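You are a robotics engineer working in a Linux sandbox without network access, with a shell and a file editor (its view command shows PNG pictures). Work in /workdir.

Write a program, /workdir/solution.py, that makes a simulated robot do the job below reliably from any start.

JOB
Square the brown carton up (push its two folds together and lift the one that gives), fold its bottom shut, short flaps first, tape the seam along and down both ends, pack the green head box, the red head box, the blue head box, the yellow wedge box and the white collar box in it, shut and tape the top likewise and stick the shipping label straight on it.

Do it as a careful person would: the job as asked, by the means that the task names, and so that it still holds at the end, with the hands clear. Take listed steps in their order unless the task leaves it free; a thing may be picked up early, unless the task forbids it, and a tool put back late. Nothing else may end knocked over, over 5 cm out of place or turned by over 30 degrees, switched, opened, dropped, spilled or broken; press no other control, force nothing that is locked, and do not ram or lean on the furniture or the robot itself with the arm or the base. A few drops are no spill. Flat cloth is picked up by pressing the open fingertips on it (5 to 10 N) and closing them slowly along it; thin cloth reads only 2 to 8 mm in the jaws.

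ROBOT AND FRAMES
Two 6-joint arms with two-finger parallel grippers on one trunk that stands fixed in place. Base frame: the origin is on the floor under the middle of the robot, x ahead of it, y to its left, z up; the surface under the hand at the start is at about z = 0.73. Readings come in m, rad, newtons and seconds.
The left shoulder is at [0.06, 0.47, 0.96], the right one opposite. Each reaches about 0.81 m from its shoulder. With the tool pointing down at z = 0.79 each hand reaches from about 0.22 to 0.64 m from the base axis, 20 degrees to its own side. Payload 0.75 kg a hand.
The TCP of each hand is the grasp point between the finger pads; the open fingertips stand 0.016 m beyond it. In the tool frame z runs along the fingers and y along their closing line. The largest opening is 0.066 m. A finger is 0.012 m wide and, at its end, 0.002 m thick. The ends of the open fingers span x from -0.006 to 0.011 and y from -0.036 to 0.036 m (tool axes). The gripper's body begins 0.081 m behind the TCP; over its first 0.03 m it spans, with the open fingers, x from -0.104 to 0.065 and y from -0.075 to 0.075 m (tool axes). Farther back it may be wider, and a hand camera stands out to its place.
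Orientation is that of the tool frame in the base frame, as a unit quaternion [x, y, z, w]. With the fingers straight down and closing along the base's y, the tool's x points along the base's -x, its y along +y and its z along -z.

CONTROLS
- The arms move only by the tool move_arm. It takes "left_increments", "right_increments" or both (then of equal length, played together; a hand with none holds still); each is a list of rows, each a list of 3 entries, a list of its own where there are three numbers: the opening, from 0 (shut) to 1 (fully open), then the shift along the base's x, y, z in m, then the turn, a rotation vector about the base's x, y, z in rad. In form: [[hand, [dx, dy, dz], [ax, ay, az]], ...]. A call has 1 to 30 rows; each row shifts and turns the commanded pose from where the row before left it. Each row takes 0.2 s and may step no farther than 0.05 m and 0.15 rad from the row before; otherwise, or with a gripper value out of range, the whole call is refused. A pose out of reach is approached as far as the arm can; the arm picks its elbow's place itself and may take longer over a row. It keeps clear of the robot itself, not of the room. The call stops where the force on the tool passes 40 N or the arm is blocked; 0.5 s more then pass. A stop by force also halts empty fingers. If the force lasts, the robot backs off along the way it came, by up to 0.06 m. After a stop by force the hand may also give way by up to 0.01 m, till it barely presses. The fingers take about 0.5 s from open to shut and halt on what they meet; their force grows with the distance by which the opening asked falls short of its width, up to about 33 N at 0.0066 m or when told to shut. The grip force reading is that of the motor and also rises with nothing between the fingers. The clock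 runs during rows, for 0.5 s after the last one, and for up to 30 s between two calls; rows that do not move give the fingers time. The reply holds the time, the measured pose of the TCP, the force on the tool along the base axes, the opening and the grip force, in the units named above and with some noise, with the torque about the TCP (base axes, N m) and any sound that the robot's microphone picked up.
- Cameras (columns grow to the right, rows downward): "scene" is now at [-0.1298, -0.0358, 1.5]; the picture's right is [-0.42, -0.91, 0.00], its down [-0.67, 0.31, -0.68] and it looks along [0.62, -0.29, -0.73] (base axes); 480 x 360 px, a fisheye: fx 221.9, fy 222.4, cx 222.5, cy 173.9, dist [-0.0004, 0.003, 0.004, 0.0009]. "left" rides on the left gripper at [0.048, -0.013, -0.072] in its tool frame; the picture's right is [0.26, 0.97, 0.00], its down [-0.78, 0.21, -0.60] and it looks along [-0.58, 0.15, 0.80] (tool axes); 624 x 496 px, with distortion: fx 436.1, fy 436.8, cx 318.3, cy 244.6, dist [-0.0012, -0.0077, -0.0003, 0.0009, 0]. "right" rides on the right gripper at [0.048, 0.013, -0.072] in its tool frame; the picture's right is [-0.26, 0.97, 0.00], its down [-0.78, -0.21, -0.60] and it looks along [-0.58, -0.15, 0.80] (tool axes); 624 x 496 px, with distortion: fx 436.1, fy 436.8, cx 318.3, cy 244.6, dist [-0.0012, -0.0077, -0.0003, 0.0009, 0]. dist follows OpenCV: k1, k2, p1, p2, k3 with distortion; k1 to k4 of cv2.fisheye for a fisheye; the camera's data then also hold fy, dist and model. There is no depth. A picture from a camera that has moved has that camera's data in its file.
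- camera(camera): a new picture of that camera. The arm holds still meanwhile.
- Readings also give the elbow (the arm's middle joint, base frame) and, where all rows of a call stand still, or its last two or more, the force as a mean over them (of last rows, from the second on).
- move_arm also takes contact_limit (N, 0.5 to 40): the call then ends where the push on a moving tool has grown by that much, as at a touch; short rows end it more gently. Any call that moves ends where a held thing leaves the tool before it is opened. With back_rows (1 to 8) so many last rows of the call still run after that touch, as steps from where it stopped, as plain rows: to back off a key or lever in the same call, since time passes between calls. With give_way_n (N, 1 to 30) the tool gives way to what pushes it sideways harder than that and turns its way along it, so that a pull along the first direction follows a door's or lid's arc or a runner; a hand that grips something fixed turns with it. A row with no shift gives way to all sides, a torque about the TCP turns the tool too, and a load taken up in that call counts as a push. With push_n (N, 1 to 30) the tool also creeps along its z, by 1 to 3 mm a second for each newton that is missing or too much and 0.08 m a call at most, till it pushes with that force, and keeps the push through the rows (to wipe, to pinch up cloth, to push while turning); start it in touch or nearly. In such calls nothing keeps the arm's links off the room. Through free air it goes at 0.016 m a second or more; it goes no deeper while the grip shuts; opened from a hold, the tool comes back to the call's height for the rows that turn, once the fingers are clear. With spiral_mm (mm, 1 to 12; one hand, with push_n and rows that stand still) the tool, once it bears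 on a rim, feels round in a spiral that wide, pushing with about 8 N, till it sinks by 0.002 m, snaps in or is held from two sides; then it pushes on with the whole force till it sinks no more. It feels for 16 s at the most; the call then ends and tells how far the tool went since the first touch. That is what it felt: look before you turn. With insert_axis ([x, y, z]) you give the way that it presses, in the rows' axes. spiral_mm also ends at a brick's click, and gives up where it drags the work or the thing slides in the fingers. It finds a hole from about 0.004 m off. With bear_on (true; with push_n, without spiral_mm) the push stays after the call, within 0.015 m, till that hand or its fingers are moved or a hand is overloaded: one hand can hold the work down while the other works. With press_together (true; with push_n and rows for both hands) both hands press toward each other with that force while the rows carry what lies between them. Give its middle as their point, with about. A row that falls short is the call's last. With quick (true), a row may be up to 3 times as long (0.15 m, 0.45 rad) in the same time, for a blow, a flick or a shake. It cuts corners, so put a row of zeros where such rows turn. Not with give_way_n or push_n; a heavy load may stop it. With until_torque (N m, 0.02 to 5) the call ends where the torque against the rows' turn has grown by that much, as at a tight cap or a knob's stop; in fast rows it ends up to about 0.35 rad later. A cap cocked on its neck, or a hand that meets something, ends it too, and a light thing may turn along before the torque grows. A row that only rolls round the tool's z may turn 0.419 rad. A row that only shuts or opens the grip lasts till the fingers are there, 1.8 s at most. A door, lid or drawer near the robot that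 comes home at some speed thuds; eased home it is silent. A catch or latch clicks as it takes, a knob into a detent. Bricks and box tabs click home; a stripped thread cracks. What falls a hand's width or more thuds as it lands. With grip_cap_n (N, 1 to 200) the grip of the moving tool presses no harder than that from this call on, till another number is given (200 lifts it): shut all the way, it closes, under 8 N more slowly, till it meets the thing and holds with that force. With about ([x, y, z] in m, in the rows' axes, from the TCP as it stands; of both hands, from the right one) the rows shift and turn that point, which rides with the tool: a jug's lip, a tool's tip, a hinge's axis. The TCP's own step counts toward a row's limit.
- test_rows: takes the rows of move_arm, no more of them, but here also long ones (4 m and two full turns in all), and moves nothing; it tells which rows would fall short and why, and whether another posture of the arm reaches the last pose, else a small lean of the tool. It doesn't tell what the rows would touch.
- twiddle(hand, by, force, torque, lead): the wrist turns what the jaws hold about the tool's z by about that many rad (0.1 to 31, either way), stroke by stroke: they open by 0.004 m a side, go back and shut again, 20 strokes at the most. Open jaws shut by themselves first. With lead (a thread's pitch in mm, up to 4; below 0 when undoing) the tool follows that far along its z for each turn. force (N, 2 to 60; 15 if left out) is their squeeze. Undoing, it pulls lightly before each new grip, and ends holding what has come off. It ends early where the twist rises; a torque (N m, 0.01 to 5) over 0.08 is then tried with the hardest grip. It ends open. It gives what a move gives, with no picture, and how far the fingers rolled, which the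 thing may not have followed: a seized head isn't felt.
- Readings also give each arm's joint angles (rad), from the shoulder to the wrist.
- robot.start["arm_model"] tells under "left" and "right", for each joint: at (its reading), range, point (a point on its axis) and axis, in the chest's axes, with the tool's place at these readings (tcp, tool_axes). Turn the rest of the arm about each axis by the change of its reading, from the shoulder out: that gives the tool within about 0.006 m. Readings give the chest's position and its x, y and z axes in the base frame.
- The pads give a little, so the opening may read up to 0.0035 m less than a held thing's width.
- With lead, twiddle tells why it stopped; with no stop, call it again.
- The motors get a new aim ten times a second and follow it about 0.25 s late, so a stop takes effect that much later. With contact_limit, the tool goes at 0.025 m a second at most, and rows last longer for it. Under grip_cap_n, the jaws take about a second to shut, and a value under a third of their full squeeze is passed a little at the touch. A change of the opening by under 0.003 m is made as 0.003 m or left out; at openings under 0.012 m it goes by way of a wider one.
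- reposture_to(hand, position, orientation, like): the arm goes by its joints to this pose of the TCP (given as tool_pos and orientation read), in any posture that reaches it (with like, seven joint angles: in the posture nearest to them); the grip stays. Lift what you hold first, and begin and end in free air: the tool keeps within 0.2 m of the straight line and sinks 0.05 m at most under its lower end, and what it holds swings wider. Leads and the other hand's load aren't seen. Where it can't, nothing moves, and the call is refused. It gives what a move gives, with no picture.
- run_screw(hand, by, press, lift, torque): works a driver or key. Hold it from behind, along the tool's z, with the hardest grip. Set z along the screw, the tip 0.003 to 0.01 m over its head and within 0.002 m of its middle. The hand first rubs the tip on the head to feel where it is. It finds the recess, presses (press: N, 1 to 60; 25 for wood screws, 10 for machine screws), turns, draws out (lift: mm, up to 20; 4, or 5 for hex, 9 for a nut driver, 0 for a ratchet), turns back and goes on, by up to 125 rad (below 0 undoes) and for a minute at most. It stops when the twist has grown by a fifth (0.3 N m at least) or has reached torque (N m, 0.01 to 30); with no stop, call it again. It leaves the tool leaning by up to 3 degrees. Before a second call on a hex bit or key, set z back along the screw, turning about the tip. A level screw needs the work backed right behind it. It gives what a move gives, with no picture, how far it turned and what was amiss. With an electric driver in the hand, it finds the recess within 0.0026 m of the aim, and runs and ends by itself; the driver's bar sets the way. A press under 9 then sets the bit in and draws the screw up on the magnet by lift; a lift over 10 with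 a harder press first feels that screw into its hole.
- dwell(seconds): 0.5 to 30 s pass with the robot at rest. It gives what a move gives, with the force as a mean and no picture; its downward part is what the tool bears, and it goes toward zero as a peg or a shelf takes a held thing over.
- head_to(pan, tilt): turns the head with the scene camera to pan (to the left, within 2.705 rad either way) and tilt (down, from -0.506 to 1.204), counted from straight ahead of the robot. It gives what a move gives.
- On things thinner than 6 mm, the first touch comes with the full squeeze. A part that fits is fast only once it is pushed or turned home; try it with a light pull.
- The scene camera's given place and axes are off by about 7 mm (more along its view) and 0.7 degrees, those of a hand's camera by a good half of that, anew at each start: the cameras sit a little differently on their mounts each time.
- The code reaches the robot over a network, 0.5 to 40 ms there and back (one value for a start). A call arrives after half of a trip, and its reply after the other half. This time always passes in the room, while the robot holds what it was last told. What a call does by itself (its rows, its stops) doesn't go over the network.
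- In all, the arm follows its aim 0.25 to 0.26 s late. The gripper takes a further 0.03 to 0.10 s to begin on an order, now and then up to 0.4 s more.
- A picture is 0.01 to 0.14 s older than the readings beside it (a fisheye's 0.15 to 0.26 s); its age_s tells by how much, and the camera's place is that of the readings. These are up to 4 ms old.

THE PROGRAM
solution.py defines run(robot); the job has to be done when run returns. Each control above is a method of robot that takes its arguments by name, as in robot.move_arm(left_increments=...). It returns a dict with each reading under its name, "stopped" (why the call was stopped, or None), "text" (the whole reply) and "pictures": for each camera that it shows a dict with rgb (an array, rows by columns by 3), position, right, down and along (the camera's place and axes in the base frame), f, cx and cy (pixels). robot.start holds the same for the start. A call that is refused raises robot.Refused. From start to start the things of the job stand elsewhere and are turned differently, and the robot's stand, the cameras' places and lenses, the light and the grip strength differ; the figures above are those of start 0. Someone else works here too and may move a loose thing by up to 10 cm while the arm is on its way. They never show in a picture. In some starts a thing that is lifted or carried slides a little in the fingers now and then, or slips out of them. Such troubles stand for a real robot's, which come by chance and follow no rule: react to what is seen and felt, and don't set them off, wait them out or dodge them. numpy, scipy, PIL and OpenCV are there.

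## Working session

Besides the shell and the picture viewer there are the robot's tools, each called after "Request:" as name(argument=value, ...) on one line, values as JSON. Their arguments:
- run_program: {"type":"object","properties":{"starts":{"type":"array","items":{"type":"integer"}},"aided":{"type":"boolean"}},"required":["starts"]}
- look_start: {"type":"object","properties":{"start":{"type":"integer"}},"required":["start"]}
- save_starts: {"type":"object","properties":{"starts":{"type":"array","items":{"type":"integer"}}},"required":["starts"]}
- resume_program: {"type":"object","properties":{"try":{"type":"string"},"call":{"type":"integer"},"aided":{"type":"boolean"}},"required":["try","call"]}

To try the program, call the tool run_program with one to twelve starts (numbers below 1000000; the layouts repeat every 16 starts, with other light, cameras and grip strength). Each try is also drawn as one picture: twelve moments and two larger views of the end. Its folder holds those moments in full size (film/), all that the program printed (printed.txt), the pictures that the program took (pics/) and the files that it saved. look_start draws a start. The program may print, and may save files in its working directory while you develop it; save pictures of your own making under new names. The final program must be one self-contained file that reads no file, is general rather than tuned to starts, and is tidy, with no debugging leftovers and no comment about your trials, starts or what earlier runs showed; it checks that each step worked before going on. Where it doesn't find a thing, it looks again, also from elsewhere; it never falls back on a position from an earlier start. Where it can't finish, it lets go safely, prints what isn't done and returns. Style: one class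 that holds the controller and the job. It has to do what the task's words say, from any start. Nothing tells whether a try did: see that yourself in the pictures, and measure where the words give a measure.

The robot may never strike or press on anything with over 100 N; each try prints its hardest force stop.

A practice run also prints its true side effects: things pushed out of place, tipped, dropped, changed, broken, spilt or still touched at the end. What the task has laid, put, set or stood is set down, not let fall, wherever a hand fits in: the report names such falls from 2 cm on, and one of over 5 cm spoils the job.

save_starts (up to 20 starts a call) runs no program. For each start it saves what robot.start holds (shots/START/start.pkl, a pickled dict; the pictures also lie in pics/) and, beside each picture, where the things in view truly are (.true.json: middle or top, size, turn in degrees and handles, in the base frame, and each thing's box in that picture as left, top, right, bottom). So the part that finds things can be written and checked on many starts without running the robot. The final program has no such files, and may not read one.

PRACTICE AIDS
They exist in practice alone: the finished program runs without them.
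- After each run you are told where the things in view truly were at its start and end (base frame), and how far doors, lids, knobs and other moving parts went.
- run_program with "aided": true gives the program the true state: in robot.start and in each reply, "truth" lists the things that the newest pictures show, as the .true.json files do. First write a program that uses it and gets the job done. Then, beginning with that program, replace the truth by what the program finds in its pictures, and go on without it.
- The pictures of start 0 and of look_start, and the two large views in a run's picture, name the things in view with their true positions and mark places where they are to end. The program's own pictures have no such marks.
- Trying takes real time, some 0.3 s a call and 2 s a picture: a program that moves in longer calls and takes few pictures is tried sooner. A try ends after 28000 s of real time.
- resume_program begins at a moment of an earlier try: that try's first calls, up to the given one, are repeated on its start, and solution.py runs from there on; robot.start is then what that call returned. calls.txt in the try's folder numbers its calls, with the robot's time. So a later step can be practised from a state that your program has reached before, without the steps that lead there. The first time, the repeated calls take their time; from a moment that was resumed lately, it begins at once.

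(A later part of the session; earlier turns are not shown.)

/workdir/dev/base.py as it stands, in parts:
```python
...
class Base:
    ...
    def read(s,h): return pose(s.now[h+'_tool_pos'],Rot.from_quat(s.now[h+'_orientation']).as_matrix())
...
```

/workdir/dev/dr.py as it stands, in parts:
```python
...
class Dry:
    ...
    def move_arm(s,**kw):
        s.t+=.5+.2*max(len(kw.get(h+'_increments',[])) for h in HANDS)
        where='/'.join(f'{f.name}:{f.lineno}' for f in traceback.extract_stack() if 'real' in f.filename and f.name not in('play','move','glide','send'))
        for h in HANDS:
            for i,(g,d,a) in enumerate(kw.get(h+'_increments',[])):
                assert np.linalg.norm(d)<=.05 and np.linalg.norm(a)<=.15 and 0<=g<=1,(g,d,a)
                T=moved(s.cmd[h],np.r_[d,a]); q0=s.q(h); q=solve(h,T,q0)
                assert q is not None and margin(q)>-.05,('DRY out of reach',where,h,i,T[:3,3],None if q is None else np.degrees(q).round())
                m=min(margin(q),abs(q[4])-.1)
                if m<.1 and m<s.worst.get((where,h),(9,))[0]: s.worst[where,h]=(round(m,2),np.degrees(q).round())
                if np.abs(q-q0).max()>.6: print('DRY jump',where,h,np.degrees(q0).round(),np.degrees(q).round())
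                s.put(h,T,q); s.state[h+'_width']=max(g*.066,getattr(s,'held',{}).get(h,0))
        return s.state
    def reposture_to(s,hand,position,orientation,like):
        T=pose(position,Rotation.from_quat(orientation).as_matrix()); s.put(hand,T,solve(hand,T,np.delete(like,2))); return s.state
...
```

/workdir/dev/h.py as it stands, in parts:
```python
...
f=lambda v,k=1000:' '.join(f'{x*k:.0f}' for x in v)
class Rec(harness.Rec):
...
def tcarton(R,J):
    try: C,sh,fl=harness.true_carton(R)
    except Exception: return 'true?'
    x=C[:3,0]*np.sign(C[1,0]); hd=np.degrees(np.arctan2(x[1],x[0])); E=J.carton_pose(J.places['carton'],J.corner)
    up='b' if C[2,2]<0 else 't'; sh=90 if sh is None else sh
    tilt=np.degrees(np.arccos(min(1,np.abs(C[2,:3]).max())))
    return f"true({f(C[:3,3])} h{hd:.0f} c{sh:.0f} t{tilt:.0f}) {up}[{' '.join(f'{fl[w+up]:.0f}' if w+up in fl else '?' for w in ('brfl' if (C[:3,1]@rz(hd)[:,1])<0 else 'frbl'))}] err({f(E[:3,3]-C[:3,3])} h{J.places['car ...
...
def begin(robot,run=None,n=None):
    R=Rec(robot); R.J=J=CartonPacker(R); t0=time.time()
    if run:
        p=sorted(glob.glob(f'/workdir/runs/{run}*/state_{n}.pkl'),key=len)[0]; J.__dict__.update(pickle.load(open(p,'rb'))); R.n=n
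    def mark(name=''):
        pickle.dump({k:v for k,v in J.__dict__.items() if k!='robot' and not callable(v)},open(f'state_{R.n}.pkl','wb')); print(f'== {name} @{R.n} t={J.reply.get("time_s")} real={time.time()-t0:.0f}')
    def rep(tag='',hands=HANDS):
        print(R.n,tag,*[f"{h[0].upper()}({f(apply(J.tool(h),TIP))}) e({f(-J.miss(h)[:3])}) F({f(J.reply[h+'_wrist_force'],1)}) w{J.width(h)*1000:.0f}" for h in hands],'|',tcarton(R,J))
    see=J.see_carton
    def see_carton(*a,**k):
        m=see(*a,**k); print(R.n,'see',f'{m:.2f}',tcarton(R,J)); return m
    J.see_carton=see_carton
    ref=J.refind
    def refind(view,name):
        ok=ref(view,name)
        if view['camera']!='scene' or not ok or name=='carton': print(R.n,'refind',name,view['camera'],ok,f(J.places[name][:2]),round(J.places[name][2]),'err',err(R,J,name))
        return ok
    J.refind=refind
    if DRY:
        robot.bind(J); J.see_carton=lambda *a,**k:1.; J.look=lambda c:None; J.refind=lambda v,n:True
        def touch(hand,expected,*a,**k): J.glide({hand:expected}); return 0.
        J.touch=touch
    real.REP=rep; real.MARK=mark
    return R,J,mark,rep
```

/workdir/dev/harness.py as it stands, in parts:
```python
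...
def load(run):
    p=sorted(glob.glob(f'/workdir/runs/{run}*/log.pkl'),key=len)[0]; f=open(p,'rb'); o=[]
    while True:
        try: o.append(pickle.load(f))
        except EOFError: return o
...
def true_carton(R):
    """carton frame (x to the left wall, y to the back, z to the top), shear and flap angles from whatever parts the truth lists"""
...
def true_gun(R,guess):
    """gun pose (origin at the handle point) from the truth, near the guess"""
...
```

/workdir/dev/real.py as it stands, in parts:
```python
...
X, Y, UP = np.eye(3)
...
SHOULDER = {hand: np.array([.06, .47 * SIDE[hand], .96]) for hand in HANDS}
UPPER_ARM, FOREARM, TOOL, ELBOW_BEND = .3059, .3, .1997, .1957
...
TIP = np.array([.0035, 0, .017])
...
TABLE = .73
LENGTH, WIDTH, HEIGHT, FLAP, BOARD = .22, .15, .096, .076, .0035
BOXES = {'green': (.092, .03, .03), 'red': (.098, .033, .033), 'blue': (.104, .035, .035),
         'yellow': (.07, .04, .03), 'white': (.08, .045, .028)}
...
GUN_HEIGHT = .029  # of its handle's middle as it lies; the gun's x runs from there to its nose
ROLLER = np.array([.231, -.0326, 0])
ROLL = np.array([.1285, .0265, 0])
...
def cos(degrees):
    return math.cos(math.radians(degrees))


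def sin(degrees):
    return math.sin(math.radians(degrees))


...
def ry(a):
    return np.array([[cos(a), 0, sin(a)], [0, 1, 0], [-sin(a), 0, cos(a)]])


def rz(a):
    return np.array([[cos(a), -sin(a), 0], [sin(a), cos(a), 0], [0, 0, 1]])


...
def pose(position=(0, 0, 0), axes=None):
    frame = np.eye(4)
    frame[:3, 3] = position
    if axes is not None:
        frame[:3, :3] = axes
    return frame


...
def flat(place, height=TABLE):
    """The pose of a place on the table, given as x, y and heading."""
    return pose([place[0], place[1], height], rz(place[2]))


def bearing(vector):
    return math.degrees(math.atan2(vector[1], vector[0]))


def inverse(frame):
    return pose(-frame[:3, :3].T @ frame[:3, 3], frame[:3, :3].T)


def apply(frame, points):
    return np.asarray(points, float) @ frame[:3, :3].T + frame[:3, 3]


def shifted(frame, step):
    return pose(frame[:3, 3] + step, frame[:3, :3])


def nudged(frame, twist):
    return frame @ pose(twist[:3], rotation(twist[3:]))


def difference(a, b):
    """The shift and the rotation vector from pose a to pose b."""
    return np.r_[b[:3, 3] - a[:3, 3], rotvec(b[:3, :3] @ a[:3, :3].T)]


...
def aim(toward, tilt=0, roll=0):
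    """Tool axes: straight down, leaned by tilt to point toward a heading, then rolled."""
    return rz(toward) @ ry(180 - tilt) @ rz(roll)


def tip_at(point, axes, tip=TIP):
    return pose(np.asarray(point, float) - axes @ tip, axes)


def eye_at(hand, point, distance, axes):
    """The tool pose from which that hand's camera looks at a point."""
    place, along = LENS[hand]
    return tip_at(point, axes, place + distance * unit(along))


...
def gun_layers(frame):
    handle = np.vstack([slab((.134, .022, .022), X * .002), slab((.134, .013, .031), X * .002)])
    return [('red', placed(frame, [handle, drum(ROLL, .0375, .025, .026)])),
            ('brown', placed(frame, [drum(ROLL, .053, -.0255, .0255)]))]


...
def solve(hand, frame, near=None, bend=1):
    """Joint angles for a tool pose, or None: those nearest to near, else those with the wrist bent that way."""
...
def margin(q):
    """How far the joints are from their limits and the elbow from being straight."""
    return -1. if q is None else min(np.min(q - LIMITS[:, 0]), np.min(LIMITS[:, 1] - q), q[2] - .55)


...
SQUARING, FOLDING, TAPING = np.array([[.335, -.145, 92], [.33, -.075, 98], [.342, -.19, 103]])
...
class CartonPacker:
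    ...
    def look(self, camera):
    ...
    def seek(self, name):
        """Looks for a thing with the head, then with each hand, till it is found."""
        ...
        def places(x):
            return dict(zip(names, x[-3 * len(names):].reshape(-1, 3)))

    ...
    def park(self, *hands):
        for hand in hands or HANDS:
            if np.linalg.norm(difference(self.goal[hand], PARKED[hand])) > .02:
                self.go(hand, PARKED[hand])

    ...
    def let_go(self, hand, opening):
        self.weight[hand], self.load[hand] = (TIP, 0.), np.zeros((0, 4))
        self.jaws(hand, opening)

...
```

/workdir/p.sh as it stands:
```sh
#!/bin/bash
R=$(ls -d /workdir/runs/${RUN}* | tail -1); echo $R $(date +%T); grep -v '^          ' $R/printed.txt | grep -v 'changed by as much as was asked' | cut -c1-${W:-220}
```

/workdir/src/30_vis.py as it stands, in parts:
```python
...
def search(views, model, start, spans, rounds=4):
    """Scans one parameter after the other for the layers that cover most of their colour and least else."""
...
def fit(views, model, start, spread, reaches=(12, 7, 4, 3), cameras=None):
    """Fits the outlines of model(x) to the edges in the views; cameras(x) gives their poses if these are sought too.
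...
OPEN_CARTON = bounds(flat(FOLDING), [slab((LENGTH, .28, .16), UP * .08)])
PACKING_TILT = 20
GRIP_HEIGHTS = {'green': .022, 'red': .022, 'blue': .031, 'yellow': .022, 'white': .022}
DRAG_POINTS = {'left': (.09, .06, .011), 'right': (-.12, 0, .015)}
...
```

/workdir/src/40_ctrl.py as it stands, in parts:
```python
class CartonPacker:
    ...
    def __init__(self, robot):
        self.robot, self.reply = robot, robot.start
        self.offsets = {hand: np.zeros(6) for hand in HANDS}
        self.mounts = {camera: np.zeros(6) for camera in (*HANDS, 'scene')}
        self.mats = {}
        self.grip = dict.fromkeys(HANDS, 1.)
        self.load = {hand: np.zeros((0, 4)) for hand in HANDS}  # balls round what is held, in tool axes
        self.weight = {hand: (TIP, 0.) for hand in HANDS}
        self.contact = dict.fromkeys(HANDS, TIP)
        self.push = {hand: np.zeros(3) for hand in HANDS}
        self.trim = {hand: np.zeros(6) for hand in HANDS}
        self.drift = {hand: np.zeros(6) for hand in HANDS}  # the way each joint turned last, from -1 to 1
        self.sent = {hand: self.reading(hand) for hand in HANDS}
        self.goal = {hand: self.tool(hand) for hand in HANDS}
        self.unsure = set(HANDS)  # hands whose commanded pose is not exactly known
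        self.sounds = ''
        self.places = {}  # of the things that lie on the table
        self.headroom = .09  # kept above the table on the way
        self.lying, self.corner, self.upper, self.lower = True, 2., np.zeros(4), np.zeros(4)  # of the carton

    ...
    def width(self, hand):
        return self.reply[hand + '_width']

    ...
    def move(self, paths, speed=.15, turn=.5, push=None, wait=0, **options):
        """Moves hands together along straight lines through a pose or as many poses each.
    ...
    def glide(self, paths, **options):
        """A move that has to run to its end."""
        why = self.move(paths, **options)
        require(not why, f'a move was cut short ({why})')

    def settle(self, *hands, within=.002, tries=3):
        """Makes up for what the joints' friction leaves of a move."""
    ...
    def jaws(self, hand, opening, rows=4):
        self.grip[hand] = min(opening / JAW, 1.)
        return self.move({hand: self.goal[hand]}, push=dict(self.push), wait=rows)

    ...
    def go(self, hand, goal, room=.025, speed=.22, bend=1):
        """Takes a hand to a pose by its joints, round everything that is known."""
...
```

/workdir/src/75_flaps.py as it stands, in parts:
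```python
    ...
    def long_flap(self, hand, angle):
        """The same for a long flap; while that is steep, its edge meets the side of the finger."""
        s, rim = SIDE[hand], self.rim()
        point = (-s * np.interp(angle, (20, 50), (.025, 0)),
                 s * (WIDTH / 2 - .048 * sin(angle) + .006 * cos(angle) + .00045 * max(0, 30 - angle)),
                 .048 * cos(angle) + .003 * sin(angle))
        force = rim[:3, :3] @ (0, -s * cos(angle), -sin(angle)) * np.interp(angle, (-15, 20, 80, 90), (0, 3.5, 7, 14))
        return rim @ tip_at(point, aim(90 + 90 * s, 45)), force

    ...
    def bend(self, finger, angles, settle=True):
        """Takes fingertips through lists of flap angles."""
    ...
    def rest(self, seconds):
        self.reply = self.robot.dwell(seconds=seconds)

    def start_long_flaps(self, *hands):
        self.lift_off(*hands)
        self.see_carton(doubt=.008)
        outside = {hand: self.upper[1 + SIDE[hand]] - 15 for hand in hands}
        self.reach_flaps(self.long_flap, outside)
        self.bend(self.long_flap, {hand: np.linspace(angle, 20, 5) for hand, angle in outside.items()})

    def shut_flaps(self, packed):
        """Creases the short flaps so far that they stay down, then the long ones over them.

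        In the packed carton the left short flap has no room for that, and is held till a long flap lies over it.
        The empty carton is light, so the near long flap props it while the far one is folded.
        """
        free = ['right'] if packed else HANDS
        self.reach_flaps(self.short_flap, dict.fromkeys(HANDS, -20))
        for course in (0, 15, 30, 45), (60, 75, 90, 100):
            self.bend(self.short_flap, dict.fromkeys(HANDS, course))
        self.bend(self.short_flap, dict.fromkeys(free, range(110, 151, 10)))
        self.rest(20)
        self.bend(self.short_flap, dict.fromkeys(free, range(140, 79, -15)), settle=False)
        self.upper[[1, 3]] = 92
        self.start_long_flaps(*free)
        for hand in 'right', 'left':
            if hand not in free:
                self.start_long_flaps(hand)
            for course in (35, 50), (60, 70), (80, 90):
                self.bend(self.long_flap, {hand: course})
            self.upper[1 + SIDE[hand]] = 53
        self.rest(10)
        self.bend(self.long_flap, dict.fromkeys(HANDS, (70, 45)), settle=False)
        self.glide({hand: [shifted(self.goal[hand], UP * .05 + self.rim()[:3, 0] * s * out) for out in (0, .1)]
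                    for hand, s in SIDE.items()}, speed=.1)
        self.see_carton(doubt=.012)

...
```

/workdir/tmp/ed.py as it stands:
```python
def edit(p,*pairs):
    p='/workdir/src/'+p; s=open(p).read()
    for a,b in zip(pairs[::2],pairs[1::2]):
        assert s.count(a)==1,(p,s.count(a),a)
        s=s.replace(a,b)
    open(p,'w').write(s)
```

Request:
resume_program(try="064_start1", call=182, aided=true)

```text
start 1: the program ran to its end; ended at 383 s after 51 calls; force stops 0; side effects: none; picture: runs/066_start1/film.png
truly, at the start (base frame, m): brown carton middle [0.399, -0.112, 0.732], turned -81.0 degrees; green head box middle [0.565, 0.11, 0.745], turned -137.0 degrees; brown carton inside top [0.357, -0.118, 0.808], turned -81.0 degrees; red head box middle [0.257, 0.096, 0.746], turned 177.0 degrees; blue head box middle [0.283, 0.256, 0.747], turned -116.0 degrees; yellow wedge box middle [0.432, 0.091, 0.745], turned -81.0 degrees; white collar box middle [0.49, 0.265, 0.744], turned -105.0 degrees; shipping label middle [0.575, -0.041, 0.805], turned -110.0 degrees; brown carton back wall middle [0.423, -0.26, 0.741], turned to 178.0 degrees (shut 90.0, open 0.0); brown carton back bottom flap middle [0.338, -0.273, 0.741], turned to 0.0 degrees (shut 90.0, open 0.0); brown carton front bottom flap middle [0.314, -0.125, 0.732], turned to 0.0 degrees (shut 90.0, open 0.0); brown carton left wall middle [0.393, -0.077, 0.738], turned to 2.0 degrees (shut 90.0, open 0.0); brown carton left bottom flap middle [0.312, -0.09, 0.738], turned to 0.0 degrees (shut 90.0, open 0.0); brown carton back top flap middle [0.508, -0.246, 0.741], turned to 0.0 degrees (shut 90.0, open 0.0); brown carton front top flap middle [0.484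, -0.098, 0.732], turned to 0.0 degrees (shut 90.0, open 0.0); brown carton left top flap middle [0.475, -0.064, 0.738], turned to 0.0 degrees (shut 90.0, open 0.0)
truly, at the end (base frame, m): brown carton middle [0.269, -0.204, 0.854], turned -76.0 degrees; green head box middle [0.551, 0.11, 0.745], turned 150.0 degrees; red head box middle [0.349, 0.185, 0.746], turned -150.0 degrees; blue head box middle [0.283, 0.256, 0.747], turned -116.0 degrees; yellow wedge box middle [0.448, 0.16, 0.745], turned -120.0 degrees; white collar box middle [0.49, 0.265, 0.744], turned -105.0 degrees; shipping label middle [0.575, -0.041, 0.805], turned -110.0 degrees; brown carton right wall middle [0.371, -0.297, 0.854], turned to 87.4 degrees (shut 90.0, open 0.0); brown carton left wall middle [0.319, -0.08, 0.854], turned to 87.4 degrees (shut 90.0, open 0.0); brown carton left bottom flap middle [0.326, -0.117, 0.895], turned to 95.4 degrees (shut 90.0, open 0.0); brown carton right bottom flap middle [0.364, -0.26, 0.894], turned to 97.1 degrees (shut 90.0, open 0.0); brown carton right top flap middle [0.371, -0.297, 0.772], turned to -0.0 degrees (shut 90.0, open 0.0); brown carton left top flap middle [0.319, -0.08, 0.772], turned to 0.0 degrees (shut 90.0, open 0.0); brown carton front bottom flap middle [0.299, -0.196, 0.925], turned to 53.1 degrees (shut 90.0, open 0.0); brown carton back bottom flap middle [0.39, -0.181, 0.925], turned to 53.3 degrees (shut 90.0, open 0.0); brown carton back wall middle [0.42, -0.174, 0.854], turned to 92.6 degrees (shut 90.0, open 0.0)
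truly, parts that move: brown carton back wall turns from 90 (shut) to 0 (open) degrees: 178 at the start, 87.6 to 178 on the way, 92.6 at the end; brown carton back bottom flap turns from 90 (shut) to 0 (open) degrees: 0 at the start, 0 to 90.5 on the way, 53.3 at the end; brown carton front bottom flap turns from 90 (shut) to 0 (open) degrees: 0 at the start, -3.3 to 90.5 on the way, 53.1 at the end; brown carton left wall turns from 90 (shut) to 0 (open) degrees: 2 at the start, 2 to 92.4 on the way, 87.4 at the end; brown carton left bottom flap turns from 90 (shut) to 0 (open) degrees: 0 at the start, 0 to 156.8 on the way, 95.4 at the end; brown carton back top flap turns from 90 (shut) to 0 (open) degrees: 0 at the start, -0.4 to 3.3 on the way, -0.3 at the end; brown carton front top flap turns from 90 (shut) to 0 (open) degrees: 0 at the start, 0 to 3.7 on the way, 0.9 at the end; brown carton left top flap turns from 90 (shut) to 0 (open) degrees: 0 at the start, 0 to 0 on the way, 0 at the end
2 -0 92]
220 {'left': 90} L(298 -77 908) e(-2 -0 3) F(1 -1 17) w0 R(355 -71 909) e(2 -2 4) F(3 -9 29) w0 | true(312 -78 854 h92 c88 t0) b[90 97 90 95] err(14 5 0 h7) est c91 [53 92 -0 92]
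222 {'left': 45, 'right': 45} L(296 -78 936) e(14 5 -2) F(-0 1 -1) w0 R(350 -56 925) e(-20 7 -13) F(-2 -4 2) w0 | true(311 -74 854 h92 c90 t0) b[68 97 65 95] err(15 1 -0 h7) est c91 [53 92 53 92]
224 see 0.94 true(311 -74 854 h92 c90 t0) b[53 97 53 95] err(2 2 -0 h-2) est c88 [53 92 53 92]
== shut @224 t=366.0 real=102
229 squeezed L(312 40 835) e(-1 -2 1) F(-3 14 2) w0 R(313 -187 834) e(0 0 -0) F(-2 -14 1) w0 | true(314 -73 854 h92 c87 t0) b[53 97 53 95] err(-1 1 -0 h-2) est c88 [53 92 53 92]
230 down L(324 -77 835) e(8 1 5) F(-4 17 3) w0 R(367 -300 834) e(-1 2 4) F(-1 -10 5) w0 | true(348 -188 854 h103 c87 t0) b[53 97 53 95] err(-34 115 -0 h-13) est c88 [53 92 53 92]
233 see 0.92 true(345 -189 854 h104 c87 t0) b[53 97 53 95] err(3 -1 -0 h1) est c94 [53 92 53 92]
== at taping @233 t=383.5 real=123
                                                                                                                                                                                                                                                                                                                                                                                                                                                                                                                                                                                                                                                                                                                                                                                                                                                                                                                                                                                                                                                                                                                                                                                                                                                                                                                                                                                                                                                                                                                                                            .
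```

```bash
cd /workdir; ./p.sh
```

```text
/workdir/runs/066_start1 15:04:16
189 {'left': 45, 'right': 45} L(299 18 920) e(3 4 -1) F(-3 9 3) w0 R(324 -170 921) e(-0 1 -1) F(2 -8 1) w0 | true(327 -66 854 h99 c90 t0) b[0 28 -0 50] err(5 -9 -0 h0) est c94 [0 0 -0 0]
192 {'left': 100, 'right': 100} L(298 5 892) e(1 2 -4) F(-2 5 4) w0 R(319 -154 896) e(-4 5 0) F(2 4 7) w0 | true(323 -67 854 h99 c90 t0) b[0 100 -0 103] err(8 -9 -0 h0) est c94 [0 0 -0 0]
193 {'left': 150, 'right': 150} L(296 18 871) e(0 4 -3) F(3 -9 3) w0 R(322 -168 875) e(-3 3 2) F(0 11 12) w0 | true(324 -69 855 h99 c89 t0) b[? 159 -3 152] err(8 -6 -1 h0) est c94 [0 0 -0 0]
195 {'left': 80, 'right': 80} L(292 1 900) e(-4 -2 -6) F(2 -4 -1) w0 R(316 -159 900) e(-6 2 -6) F(3 4 -1) w0 | true(321 -73 854 h99 c89 t0) b[0 98 -2 96] err(11 -2 -0 h-0) est c94 [0 0 -0 0]
197 see 0.95 true(321 -73 854 h99 c89 t0) b[0 97 -2 96] err(5 0 -0 h-1) est c91 [0 92 -0 92]
204 {'left': 20, 'right': 20} L(260 -108 944) e(-2 0 -4) F(-7 4 0) w0 R(392 -40 946) e(2 -1 -2) F(10 1 -1) w0 | true(319 -73 856 h90 c92 t1) b[17 97 28 95] err(7 -0 -2 h8) est c91 [0 92 -0 92]
207 {'right': 50} L(259 -109 946) e(-3 -1 -3) F(-6 3 -0) w0 R(366 -68 933) e(-2 -1 -2) F(2 -1 6) w0 | true(313 -80 854 h92 c87 t0) b[48 97 30 95] err(13 7 -0 h6) est c91 [0 92 -0 92]
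210 {'right': 70} L(262 -108 946) e(-0 -1 -2) F(-5 2 1) w0 R(362 -72 919) e(3 -4 -2) F(6 -2 8) w0 | true(316 -79 854 h92 c87 t0) b[72 97 30 95] err(10 6 -0 h6) est c91 [0 92 -0 92]
213 {'right': 90} L(263 -108 946) e(1 -1 -2) F(-8 2 0) w0 R(360 -72 909) e(7 -3 4) F(7 -6 25) w0 | true(317 -79 854 h92 c87 t0) b[90 97 29 95] err(9 6 0 h6) est c91 [0 92 -0 92]
216 {'left': 50} L(295 -74 932) e(10 5 -3) F(-2 3 5) w0 R(357 -71 909) e(3 -2 4) F(3 -6 27) w0 | true(314 -78 854 h92 c87 t0) b[90 97 66 95] err(13 5 0 h7) est c91 [53 92 -0 92]
219 {'left': 70} L(295 -76 917) e(1 2 -4) F(-2 1 2) w0 R(356 -71 909) e(2 -2 4) F(3 -10 29) w0 | true(313 -78 854 h92 c87 t0) b[90 97 80 95] err(14 5 0 h7) est c91 [53 92 -0 92]
220 {'left': 90} L(298 -77 908) e(-2 -0 3) F(1 -1 17) w0 R(355 -71 909) e(2 -2 4) F(3 -9 29) w0 | true(312 -78 854 h92 c88 t0) b[90 97 90 95] err(14 5 0 h7) est c91 [53 92 -0 92]
222 {'left': 45, 'right': 45} L(296 -78 936) e(14 5 -2) F(-0 1 -1) w0 R(350 -56 925) e(-20 7 -13) F(-2 -4 2) w0 | true(311 -74 854 h92 c90 t0) b[68 97 65 95] err(15 1 -0 h7) est c91 [53 92 53 92]
224 see 0.94 true(311 -74 854 h92 c90 t0) b[53 97 53 95] err(2 2 -0 h-2) est c88 [53 92 53 92]
== shut @224 t=366.0 real=102
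229 squeezed L(312 40 835) e(-1 -2 1) F(-3 14 2) w0 R(313 -187 834) e(0 0 -0) F(-2 -14 1) w0 | true(314 -73 854 h92 c87 t0) b[53 97 53 95] err(-1 1 -0 h-2) est c88 [53 92 53 92]
230 down L(324 -77 835) e(8 1 5) F(-4 17 3) w0 R(367 -300 834) e(-1 2 4) F(-1 -10 5) w0 | true(348 -188 854 h103 c87 t0) b[53 97 53 95] err(-34 115 -0 h-13) est c88 [53 92 53 92]
233 see 0.92 true(345 -189 854 h104 c87 t0) b[53 97 53 95] err(3 -1 -0 h1) est c94 [53 92 53 92]
== at taping @233 t=383.5 real=123
```

```bash
cd /workdir; cat > src/80_tape.py <<'E'

    # Taping. The gun hangs nose down from the right hand and goes from right to left.

    def hold_gun(self, in_hand):
        self.in_hand, self.contact['right'] = in_hand, apply(in_hand, ROLLER)
        self.load['right'] = np.column_stack([apply(in_hand, GUN_BALLS[:, :3]), GUN_BALLS[:, 3]])
        self.weight['right'] = (apply(in_hand, (.1, .01, 0)), 5.)

    def take_gun(self):
        for _ in range(6):
            expected = self.places['gun']
            self.grip['right'] = 1.
            self.go('right', eye_at('right', apply(flat(expected), (.09, 0, GUN_HEIGHT)), .24, aim(expected[2])))
            if not self.refind(self.look('right'), 'gun'):
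                self.seek('gun')
            if np.linalg.norm((self.places['gun'] - expected) / (.02, .02, 12)) > 1:
                continue
            grasp = flat(self.places['gun'], TABLE + GUN_HEIGHT) @ GUN_GRIP
            self.grip['right'] = .7
            self.go('right', shifted(grasp, UP * .07))
            self.settle('right', tries=2)
            if not self.move({'right': grasp}, speed=.08):
                self.settle('right', tries=3)
                self.jaws('right', 0)
                if .017 < self.width('right') < .027:
                    self.hold_gun(inverse(GUN_GRIP) @ pose(GUN_GRIP[:3, 3], ry(8)) @ pose(-GUN_GRIP[:3, 3]))
                    self.glide({'right': shifted(grasp, UP * .06)}, speed=.1)
                    del self.places['gun']
                    return
                self.jaws('right', .045)
            self.glide({'right': shifted(grasp, UP * .07)})
        raise RuntimeError('the tape gun could not be picked up')

    def lay_gun(self, place):
        down = flat(place, TABLE + GUN_HEIGHT) @ GUN_GRIP
        self.go('right', shifted(down, UP * .07), room=.015)
        self.settle('right', within=.004, tries=1)
        self.glide({'right': down}, speed=.05)
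        self.contact['right'] = TIP
        self.let_go('right', .05)
        self.places['gun'] = place.copy()
        self.glide({'right': shifted(down, UP * .07)})

    def see_gun(self, *cameras):
        """Measures how the gun sits in the hand."""
        def in_hand(x):
            return nudged(self.in_hand @ pose(GUN_GRIP[:3, 3]), x) @ pose(-GUN_GRIP[:3, 3])

        def model(x):
            return gun_layers(tool @ in_hand(x))

        views, tool = [self.look(camera) for camera in cameras], self.tool('right')
        x = search(views, model, np.zeros(6), (.015, 0, 0, 0, .2, 0), 3)
        self.hold_gun(in_hand(fit(views, model, x, (.01, .002, .004, .05, .1, .03))[0]))

    def roller(self, x, z, lean=0):
        """The tool's pose that has the roller on the seam's line; the gun's nose leans along the way."""
        axes = ry(-lean) @ np.column_stack([-UP, -X, Y])
        return self.rim() @ tip_at((x, 0, z), axes, ROLLER) @ inverse(self.in_hand)

    def tape(self):
        rim = self.rim()
        along = rim[:3, 0]

        def both_flaps(z, x=.07):
            return rim @ tip_at((x, 0, z), aim(180, 45))

        def far_flap(z):
            return rim @ tip_at((.08, -.058, z), aim(148, 66, -40))

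        def roll(*stops, push=0 * UP):
            self.glide({'right': [self.roller(*stop) for stop in stops]}, speed=.04, push={'right': push})
            REP(str(stops[-1]))

        self.grip['left'] = 1.
        self.go('right', self.roller(-.19, .01))
        self.go('left', eye_at('left', apply(rim, (-.25, 0, .13)), .36, rim[:3, :3] @ aim(180, 50)))
        self.see_gun('scene', 'left')
        MARK('gun seen')
        self.glide({'left': both_flaps(.07)})
        self.settle('left', tries=2)
        self.glide({'left': both_flaps(.004)}, speed=.04, push={'left': -UP * 13})
        roll((-.15, -.03), (-.14, -.062))
        self.settle('right')
        roll((-.125, -.062), push=along * 8)
        self.rest(1)
        roll((-.125, .008), push=along * 6)
        roll((-.122, .022), (-.1, .022))
        self.settle('right')
        roll((-.1, .015), push=-UP * 8)
        roll((-.01, .015), push=-UP * 8)
        self.glide({'left': both_flaps(.03)}, speed=.04)
        self.grip['left'] = .15
        self.glide({'left': [both_flaps(.04, .1), far_flap(.035)]})
        self.settle('left', tries=2)
        self.glide({'left': far_flap(.004)}, speed=.04, push={'left': -UP * 12})
        MARK('half')
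        roll((.105, .015, -25), push=-UP * 7)
        roll((.125, .02, -35), (.14, .005, -45), (.14, -.008, -48))
        self.settle('right')
        MARK('over')
        roll((.125, -.012, -48), push=-along * 6)
        roll((.125, -.068, -48), push=-along * 6)
        self.sounds = ''
        for lean in (-38, -28, -18):
            if 'snap' not in self.sounds:
                roll((.125, -.07, lean), push=-along * 6)
        roll((.16, -.06, -35), (.17, .03, -35))
        self.glide({'left': far_flap(.06)})
E
cd tmp; python3 - <<'E'
from ed import edit
edit('75_flaps.py',"""                self.start_long_flaps(hand)
            for course in (35, 50), (60, 70), (80, 90):
                self.bend(self.long_flap, {hand: course})
""","""                self.start_long_flaps(hand)
            for course in (35, 50), (60, 75):
                self.bend(self.long_flap, {hand: course})
            self.bend(self.long_flap, {hand: [90]}, settle=False)
""","""s * (WIDTH / 2 - .048 * sin(angle) + .006 * cos(angle) + .00045 * max(0, 30 - angle)),
                 .048 * cos(angle) + .003 * sin(angle))""","""s * (WIDTH / 2 - .045 * sin(angle) + .006 * cos(angle) + .00045 * max(0, 30 - angle)),
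                 .045 * cos(angle) + .004 * sin(angle))""","np.interp(angle, (20, 50), (.025, 0))","np.interp(angle, (20, 50), (.035, 0))")
edit('30_vis.py',"PACKING_TILT = 20\n","""GUN_GRIP = pose((.052, 0, -.005), aim(0, 30))
GUN_BALLS = np.array([[x, 0, 0, .016] for x in (-.055, -.03, 0, .03, .06)]
                     + [[*(ROLL + rz(a) @ (.03, 0, z)), .027] for a in range(0, 360, 60) for z in (-.008, .008)]
                     + [[.2, -.02, z, .022] for z in (-.015, .015)] + [[*ROLLER[:2], z, .014] for z in (-.018, 0, .018)])
GUN_REST = np.array([.33, -.65, 0])
PACKING_TILT = 20
""")
edit('40_ctrl.py',"        self.sounds = ''\n","        self.sounds = ''\n        self.in_hand = inverse(GUN_GRIP)  # the gun in the right tool's axes\n")
E
cd ..; cat >> dev/h.py <<'E'
def gunrep(R,J):
    try: G=harness.true_gun(R,J.tool('right')@J.in_hand)
    except Exception: G=None
    if G is None: return 'gun?'
    W=J.rim()
    try: C=harness.true_carton(R)[0]; x=C[:3,0]*np.sign(C[1,0]); W=pose(C[:3,3]+UP*.048,rz(bearing(x)))
    except Exception: pass
    E=J.tool('right')@J.in_hand; g=inverse(W)@G
    return f"roller({f(apply(g,ROLLER))}) psi{np.degrees(np.arctan2(g[0,0],-g[2,0])):.0f} ax({f(g[:3,2],100)}) est-true({f(W[:3,:3].T@(apply(E,ROLLER)-apply(G,ROLLER)))})"
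E
python3 - <<'E'
s=open('/workdir/dev/h.py').read()
s=s.replace("""for h in hands],'|',tcarton(R,J))""","""for h in hands],'|',gunrep(R,J) if len(J.load['right'])>9 else tcarton(R,J))""")
s=s.replace("""    ref=J.refind
""","""    seeg=J.see_gun
    def see_gun(*a):
        m=seeg(*a); print(R.n,'see gun',gunrep(R,J),'in hand',f(difference(GUN_GRIP,inverse(J.in_hand))[:3]),f(difference(GUN_GRIP,inverse(J.in_hand))[3:],57.3)); return m
    J.see_gun=see_gun
    ref=J.refind
""")
s=s.replace("J.see_carton=lambda *a,**k:1.;","J.see_gun=J.see_carton=lambda *a,**k:1.;")
open('/workdir/dev/h.py','w').write(s)
s=open('/workdir/dev/dr.py').read()
s=s.replace("s.state[h+'_width']=max(g*.066,getattr(s,'held',{}).get(h,0))","s.state[h+'_width']=max(g*.066,s.between(h) if g==0 else 0)")
s=s.replace("    def reposture_to","""    def between(s,h):
        J=s.J; p=s.cmd[h][:3,3]
        if len(J.load[h]): return s.last
        for k,q in J.places.items():
            if k in BOXES and np.linalg.norm(p-np.r_[q[:2],.75])<.035: s.last=BOXES[k][1]; return s.last
            if k=='gun' and np.linalg.norm(p-np.r_[q[:2],.755])<.07: s.last=.022; return .022
        return 0
    def reposture_to""")
open('/workdir/dev/dr.py','w').write(s)
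E
cat > dev/x.py <<'E'
from h import *
def run(robot):
    R,J,mark,rep=begin(robot,'066_start1',233)
    J.take_gun(); mark('gun')
    J.tape(); mark('taped')
    J.lay_gun(GUN_REST); J.park(); J.see_carton()
    W=J.rim()
    J.go('left',eye_at('left',apply(W,(.11,0,-.02)),.2,W[:3,:3]@aim(180,25))); J.look('left')
    J.go('right',eye_at('right',apply(W,(-.11,0,-.02)),.2,W[:3,:3]@aim(0,25))); J.look('right'); mark('end')
E
./mk.sh; python3 dev/dr.py
cat > tmp/t2.py <<'E'
import sys; sys.path.insert(0,'/workdir/dev')
from h import *
L=pickle.load(open('/workdir/tmp/layouts.pkl','rb'))
print(type(L), list(L[0].keys()) if isinstance(L[0],dict) else L[0])
for k in range(16):
    g=L[k]['gun']; G=flat(g,TABLE+GUN_HEIGHT)
    o=[]
    for T in (eye_at('right',apply(flat(g),(.09,0,GUN_HEIGHT)),.24,aim(g[2])),shifted(G@GUN_GRIP,UP*.07),G@GUN_GRIP):
        q=solve('right',T); o.append((round(margin(q),2),np.degrees(q[[2,3,4]]).round().tolist()))
    print(k,np.round(g,2),o)
E
python3 tmp/t2.py
```

```text
tight take_gun:1439/go:803 right 0.05 [ -16.    0.  151.   88.    9. -109.]
tight take_gun:1441 right -0.0 [ -16.   19.  151.  153.   22. -175.]
tight take_gun:1443/jaws:755 right -0.0 [ -16.   19.  151.  153.   22. -175.]
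tight take_gun:1446 right 0.07 [ -16.    2.  150.  106.   10. -126.]
tight tape:1495/go:803 right 0.08 [ -15.    0.  149.  103.   10. -115.]
tight tape:1502/roll:1491 right -0.01 [ 15. -30. 130.  -1.  26. 175.]
<class 'dict'> ({'green': array([   0.464,    0.138, -101.   ]), 'red': array([   0.269,    0.167, -108.   ]), 'blue': array([   0.437,    0.229, -171.   ]), 'yellow': array([  0.625,   0.069, 177.   ]), 'white': array([ 0.55 ,  0.196, 10.   ]), 'label': array([ 0.585, -0.045,  0.   ]), 'carton': array([ 0.355, -0.14 , 90.   ]), 'gun': array([ 0.32 , -0.584, 10.   ])}, {'green': array([   0.464,    0.138, -101.   ]), 'red': array([   0.269,    0.167, -108.   ]), 'blue': array([   0.437,    0.229, -171.   ]), 'yellow': array([   0.555,    0.285, -150.   ]), 'white': array([ 0.55 ,  0.196, 10.   ]), 'label': array([ 0.585, -0.045,  0.   ]), 'carton': array([ 0.355, -0.14 , 90.   ]), 'gun': array([ 0.32 , -0.584, 10.   ])})Traceback (most recent call last):
  File "/workdir/dev/dr.py", line 41, in <module>
    with contextlib.redirect_stdout(b): x.run(D)
                                        ~~~~~^^^
  File "/workdir/dev/x.py", line 5, in run
    J.tape(); mark('taped')
    ~~~~~~^^
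  File "/workdir/dev/real.py", line 1502, in tape
    roll((-.15, -.03), (-.14, -.062))
    ~~~~^^^^^^^^^^^^^^^^^^^^^^^^^^^^^
  File "/workdir/dev/real.py", line 1491, in roll
    self.glide({'right': [self.roller(*stop) for stop in stops]}, speed=.04, push={'right': push})
    ~~~~~~~~~~^^^^^^^^^^^^^^^^^^^^^^^^^^^^^^^^^^^^^^^^^^^^^^^^^^^^^^^^^^^^^^^^^^^^^^^^^^^^^^^^^^^^
  File "/workdir/dev/real.py", line 730, in glide
    why = self.move(paths, **options)
  File "/workdir/dev/real.py", line 723, in move
    why = self.play(rows, **options)
  File "/workdir/dev/real.py", line 671, in play
    self.reply = self.robot.move_arm(**{hand + '_increments': r for hand, r in rows.items()}, **options)
                 ~~~~~~~~~~~~~~~~~~~^^^^^^^^^^^^^^^^^^^^^^^^^^^^^^^^^^^^^^^^^^^^^^^^^^^^^^^^^^^^^^^^^^^^
  File "/workdir/dev/h.py", line 14, in call
    r=fn(**kw); s.n+=1
  File "/workdir/dev/dr.py", line 20, in move_arm
    assert q is not None and margin(q)>-.05,('DRY out of reach',where,h,i,T[:3,3],None if q is None else np.degrees(q).round())
           ^^^^^^^^^^^^^^^^^^^^^^^^^^^^^^^^
AssertionError: ('DRY out of reach', 'tape:1502/roll:1491', 'right', 4, array([ 0.407, -0.373,  1.08 ]), array([ 16., -30., 130.,  -3.,  24., 179.]))
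Traceback (most recent call last):
  File "/workdir/tmp/t2.py", line 6, in <module>
    g=L[k]['gun']; G=flat(g,TABLE+GUN_HEIGHT)
      ~~~~^^^^^^^
TypeError: tuple indices must be integers or slices, not str
```

```bash
cd /workdir; cat > tmp/t2.py <<'E'
import sys; sys.path.insert(0,'/workdir/dev')
from h import *
L=pickle.load(open('/workdir/tmp/layouts.pkl','rb'))
for k in range(16):
    g=L[k][0]['gun']; G=flat(g,TABLE+GUN_HEIGHT)
    o=[]
    for t in (30,15,0):
      for T in (G@pose((.052,0,-.005),aim(0,t)),):
        q=solve('right',T); o.append((round(float(margin(q)),2),np.degrees(q[[2,3,4,5]]).round().astype(int).tolist()))
    print(k,np.round(g,2),o)
def path(place,z0,droop):
    H=inverse(pose((.052,0,-.005),aim(0,droop))); W=flat(place,z0); q=None; o=[]
    for x,z,l in ((-.19,.01,0),(-.14,-.062,0),(-.14,-.062,10),(-.122,.022,0),(0,.015,0),(.105,.015,-25),(.14,0,-48),(.125,-.07,-48),(.125,-.07,-20)):
        T=W@tip_at((x,0,z),ry(-l)@np.column_stack([-UP,-X,Y]),ROLLER)@inverse(H)
        q=solve('right',T)
        o.append('--' if q is None else f"{margin(q):.2f}[{f(q[[2,3,4,5]],57.3)}]")
    return ' '.join(o)
for place in (TAPING,(.342,-.19,97),(.342,-.17,97),(.33,-.17,100)):
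    for z0 in (.902,.828):
        print(place,z0,path(place,z0,38))
E
python3 tmp/t2.py
```

```text
0 [ 0.32 -0.58 10.  ] [(0.41, [143, 114, 21, -151]), (0.75, [135, 35, 14, -67]), (0.81, [126, 0, 31, -29])]
1 [ 0.3  -0.53  2.  ] [(0.06, [151, 153, 22, -172]), (0.62, [143, 36, 7, -51]), (0.8, [132, 0, 27, -13])]
2 [ 0.34 -0.66 22.  ] [(0.74, [128, 70, 28, -128]), (0.77, [123, 30, 26, -83]), (0.73, [116, 0, 36, -50])]
3 [ 0.35 -0.63 -8.  ] [(0.55, [135, 121, 14, -144]), (0.79, [126, 19, 16, -38]), (0.72, [114, 0, 37, -18])]
4 [ 0.36 -0.71 22.  ] [(0.67, [117, 59, 33, -118]), (0.69, [113, 25, 32, -82]), (0.64, [106, 0, 41, -54])]
5 [ 0.4  -0.65 17.  ] [(0.69, [120, 69, 24, -113]), (0.68, [112, 23, 28, -64]), (0.62, [103, 0, 43, -40])]
6 [ 0.34 -0.69  5.  ] [(0.74, [127, 79, 22, -123]), (0.74, [120, 26, 24, -65]), (0.68, [110, 0, 39, -38])]
7 [ 0.31 -0.59 -4.  ] [(0.23, [145, 138, 19, -162]), (0.73, [136, 29, 11, -49]), (0.81, [126, 0, 31, -18])]
8 [ 0.34 -0.66 20.  ] [(0.76, [130, 74, 27, -130]), (0.78, [124, 30, 24, -81]), (0.74, [117, 0, 35, -48])]
9 [ 0.27 -0.58 10.  ] [(0.2, [151, 119, 25, -164]), (0.58, [145, 53, 12, -90]), (0.74, [136, 0, 25, -32])]
10 [  0.33  -0.56 -12.  ] [(0.04, [144, 166, 16, -173]), (0.76, [134, 9, 10, -15]), (0.79, [123, 0, 32, -5])]
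11 [ 0.32 -0.63 10.  ] [(0.62, [137, 94, 22, -139]), (0.83, [130, 33, 19, -73]), (0.77, [121, 0, 33, -36])]
12 [ 0.32 -0.58 10.  ] [(0.41, [143, 114, 21, -151]), (0.75, [135, 35, 14, -67]), (0.81, [126, 0, 31, -29])]
13 [ 0.32 -0.53 10.  ] [(0.22, [147, 135, 20, -163]), (0.69, [139, 35, 10, -58]), (0.83, [128, 0, 29, -20])]
14 [ 0.36 -0.73 29.  ] [(0.64, [113, 52, 38, -120]), (0.66, [110, 25, 35, -89]), (0.64, [104, 0, 42, -63])]
15 [ 0.32 -0.54  9.  ] [(0.24, [146, 135, 19, -161]), (0.7, [138, 33, 11, -55]), (0.82, [127, 0, 30, -20])]
[  0.342  -0.19  103.   ] 0.902 0.04[129 6 32 172] 0.50[140 -28 19 -146] 0.42[142 35 17 151] 0.40[126 -22 37 -152] 1.04[117 -46 49 -115] 0.75[75 -56 83 -121] -- 0.27[47 -64 97 -132] 0.86[87 -58 72 -105]
[  0.342  -0.19  103.   ] 0.828 0.15[141 11 17 167] 0.50[149 -103 9 -69] 0.48[151 119 11 65] 0.65[138 -34 23 -138] 0.87[128 -58 40 -98] 0.85[85 -58 76 -110] 0.11[38 -65 99 -136] 0.24[52 -63 92 -124] 0.76[93 -62 66 -94]
(0.342, -0.19, 97) 0.902 0.14[131 -10 35 -167] 0.63[142 -45 27 -124] 0.07[145 3 16 -171] 0.69[127 -33 44 -136] 1.09[116 -49 55 -108] 0.63[68 -56 88 -121] -- -0.12[25 -66 104 -141] 0.79[80 -56 77 -105]
(0.342, -0.19, 97) 0.828 0.29[144 -18 19 -159] 0.47[151 -89 18 -76] 0.07[155 171 5 21] 0.68[139 -47 31 -119] 0.90[127 -59 47 -92] 0.77[78 -57 81 -110] -- 0.04[34 -63 99 -130] 0.69[87 -59 71 -95]
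(0.342, -0.17, 97) 0.902 0.33[131 -19 36 -156] 0.66[140 -50 30 -115] 0.47[144 -17 16 -148] 0.80[125 -38 46 -129] 1.14[113 -50 57 -106] 0.50[60 -56 90 -123] -- -- 0.72[74 -56 79 -107]
(0.342, -0.17, 97) 0.828 0.58[143 -32 21 -142] 0.50[149 -87 22 -74] 0.42[154 -140 7 -24] 0.71[137 -51 34 -113] 0.95[123 -59 48 -91] 0.70[72 -57 83 -112] -- -- 0.63[81 -58 73 -97]
(0.33, -0.17, 100) 0.902 0.19[131 -12 35 -164] 0.65[141 -46 27 -122] 0.17[145 -2 15 -166] 0.71[126 -34 44 -134] 1.11[115 -49 55 -108] 0.59[65 -56 88 -121] -- -- 0.76[79 -56 77 -106]
(0.33, -0.17, 100) 0.828 0.37[143 -22 19 -154] 0.48[150 -89 19 -75] -0.01[154 -176 5 9] 0.69[138 -48 32 -118] 0.92[125 -59 47 -92] 0.75[76 -57 81 -110] -- -0.07[27 -64 100 -133] 0.68[85 -59 71 -96]
```

```bash
cd /workdir; python3 - <<'E'
import cv2,numpy as np,glob
a=cv2.imread('runs/050_start0/pics/289_right.png')[::-1,::-1]
a=cv2.resize(a[40:440,120:480],None,fx=1.8,fy=1.8,interpolation=cv2.INTER_CUBIC)
o=[a]
ims=[cv2.imread(f'runs/050_start0/pics/{n}_scene.png') for n in (331,336,339,341)]
ims=[cv2.resize(i[60:180,150:270],None,fx=3,fy=3,interpolation=cv2.INTER_CUBIC) for i in ims]
b=np.vstack([np.hstack(ims[:2]),np.hstack(ims[2:])])
cv2.imwrite('tmp/a.png',np.clip(np.hstack([a,b])*1.4,0,255).astype(np.uint8))
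E
grep -l -i blade tmp/*.py dev/*.py | head
```

```text
(no output)
```

View /workdir/tmp/a.png

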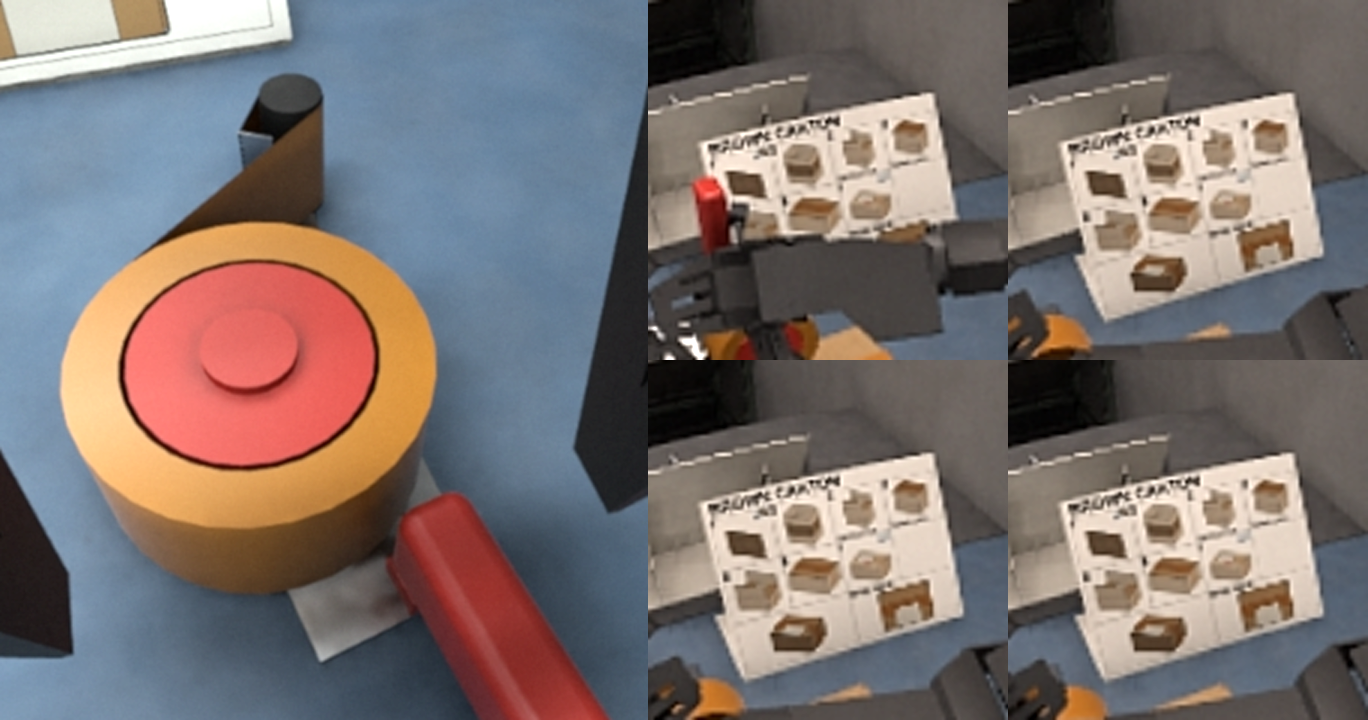

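```bash
cd /workdir; cat > tmp/t3.py <<'E'
import sys; sys.path.insert(0,'/workdir/dev')
from h import *
def stops(pn): return [(-.15,-.062,pn),(-.125,-.062,pn),(-.125,-.04,pn),(-.125,-.02,pn),(-.125,.008,pn),(-.122,.022,pn),(-.1,.015,pn),(0,.015,0),(.105,.015,-10),(.135,.0,-25),(.125,-.02,-46),(.125,-.07,-46)]
def ev(place,z0,droop,roll,pn):
    H=inverse(pose((.052,0,-.005),aim(0,droop,roll))); W=flat(place,z0); q=None; far=9; q5=999; lim=999
    for x,z,l in stops(pn):
        T=W@tip_at((x,0,z),ry(-l)@np.column_stack([-UP,-X,Y]),ROLLER)@inverse(H)
        far=min(far,.596-np.linalg.norm(T[:3,3]-T[:3,2]*TOOL-SHOULDER['right']))
        r=solve('right',T)
        if r is None: continue
        if q is not None: r[[3,5]]+=2*np.pi*np.round((q-r)[[3,5]]/2/np.pi)
        q=r; q5=min(q5,np.degrees(q[4])); lim=min(lim,175-np.abs(np.degrees(q[[3,5]])).max(),178-np.degrees(q[2]))
    T=W@tip_at((.08,-.058,.002),aim(148,66,-40)); left=.596-np.linalg.norm(T[:3,3]-T[:3,2]*TOOL-SHOULDER['left'])
    T=W@tip_at((.07,0,.002),aim(180,45)); left=min(left,.596-np.linalg.norm(T[:3,3]-T[:3,2]*TOOL-SHOULDER['left']))
    return far*1000,q5,lim,left*1000
def score(e): return min(e[0]/10,(e[1]-8)/3,e[2]/7,e[3]/10)
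for droop,roll,pn in ((38,0,0),(38,0,-5),(33,180,0),(33,180,10),(30,180,0),(45,0,0)):
  for z0 in (.902,.828):
    best=max(((score(ev((x,y,h),z0,droop,roll,pn)),x,y,h) for x in np.arange(.29,.38,.01) for y in np.arange(-.25,-.1,.01) for h in range(88,130,3)))
    print(droop,roll,pn,z0,np.round(best,3),np.round(ev(best[1:],z0,droop,roll,pn)))
E
python3 tmp/t3.py
```

```text
38 0 0 0.902 [  2.953   0.29   -0.22  100.   ] [35. 26. 21. 49.]
38 0 0 0.828 [ 2.657  0.3   -0.21  97.   ] [29. 17. 19. 36.]
38 0 -5 0.902 [  4.387   0.29   -0.22  103.   ] [46. 28. 31. 63.]
38 0 -5 0.828 [  3.47   0.3   -0.18 106.  ] [ 35.  18.  25. 100.]
33 180 0 0.902 [  5.794   0.31   -0.22  127.   ] [166.  26.  41.  60.]
33 180 0 0.828 [  3.506   0.29   -0.24  121.   ] [173.  19.  25.  62.]
33 180 10 0.902 [  6.304   0.31   -0.16  127.   ] [110.  27.  45. 117.]
33 180 10 0.828 [  4.479   0.32   -0.2   118.   ] [123.  22.  31.  95.]
30 180 0 0.902 [  5.085   0.29   -0.21  127.   ] [163.  24.  36.  73.]
30 180 0 0.828 [  3.409   0.32   -0.16  106.   ] [ 37.  19.  24. 100.]
45 0 0 0.902 [  1.588   0.29   -0.22  100.   ] [16. 34. 13. 49.]
45 0 0 0.828 [ 2.723  0.29  -0.23  97.   ] [32. 19. 21. 27.]
```

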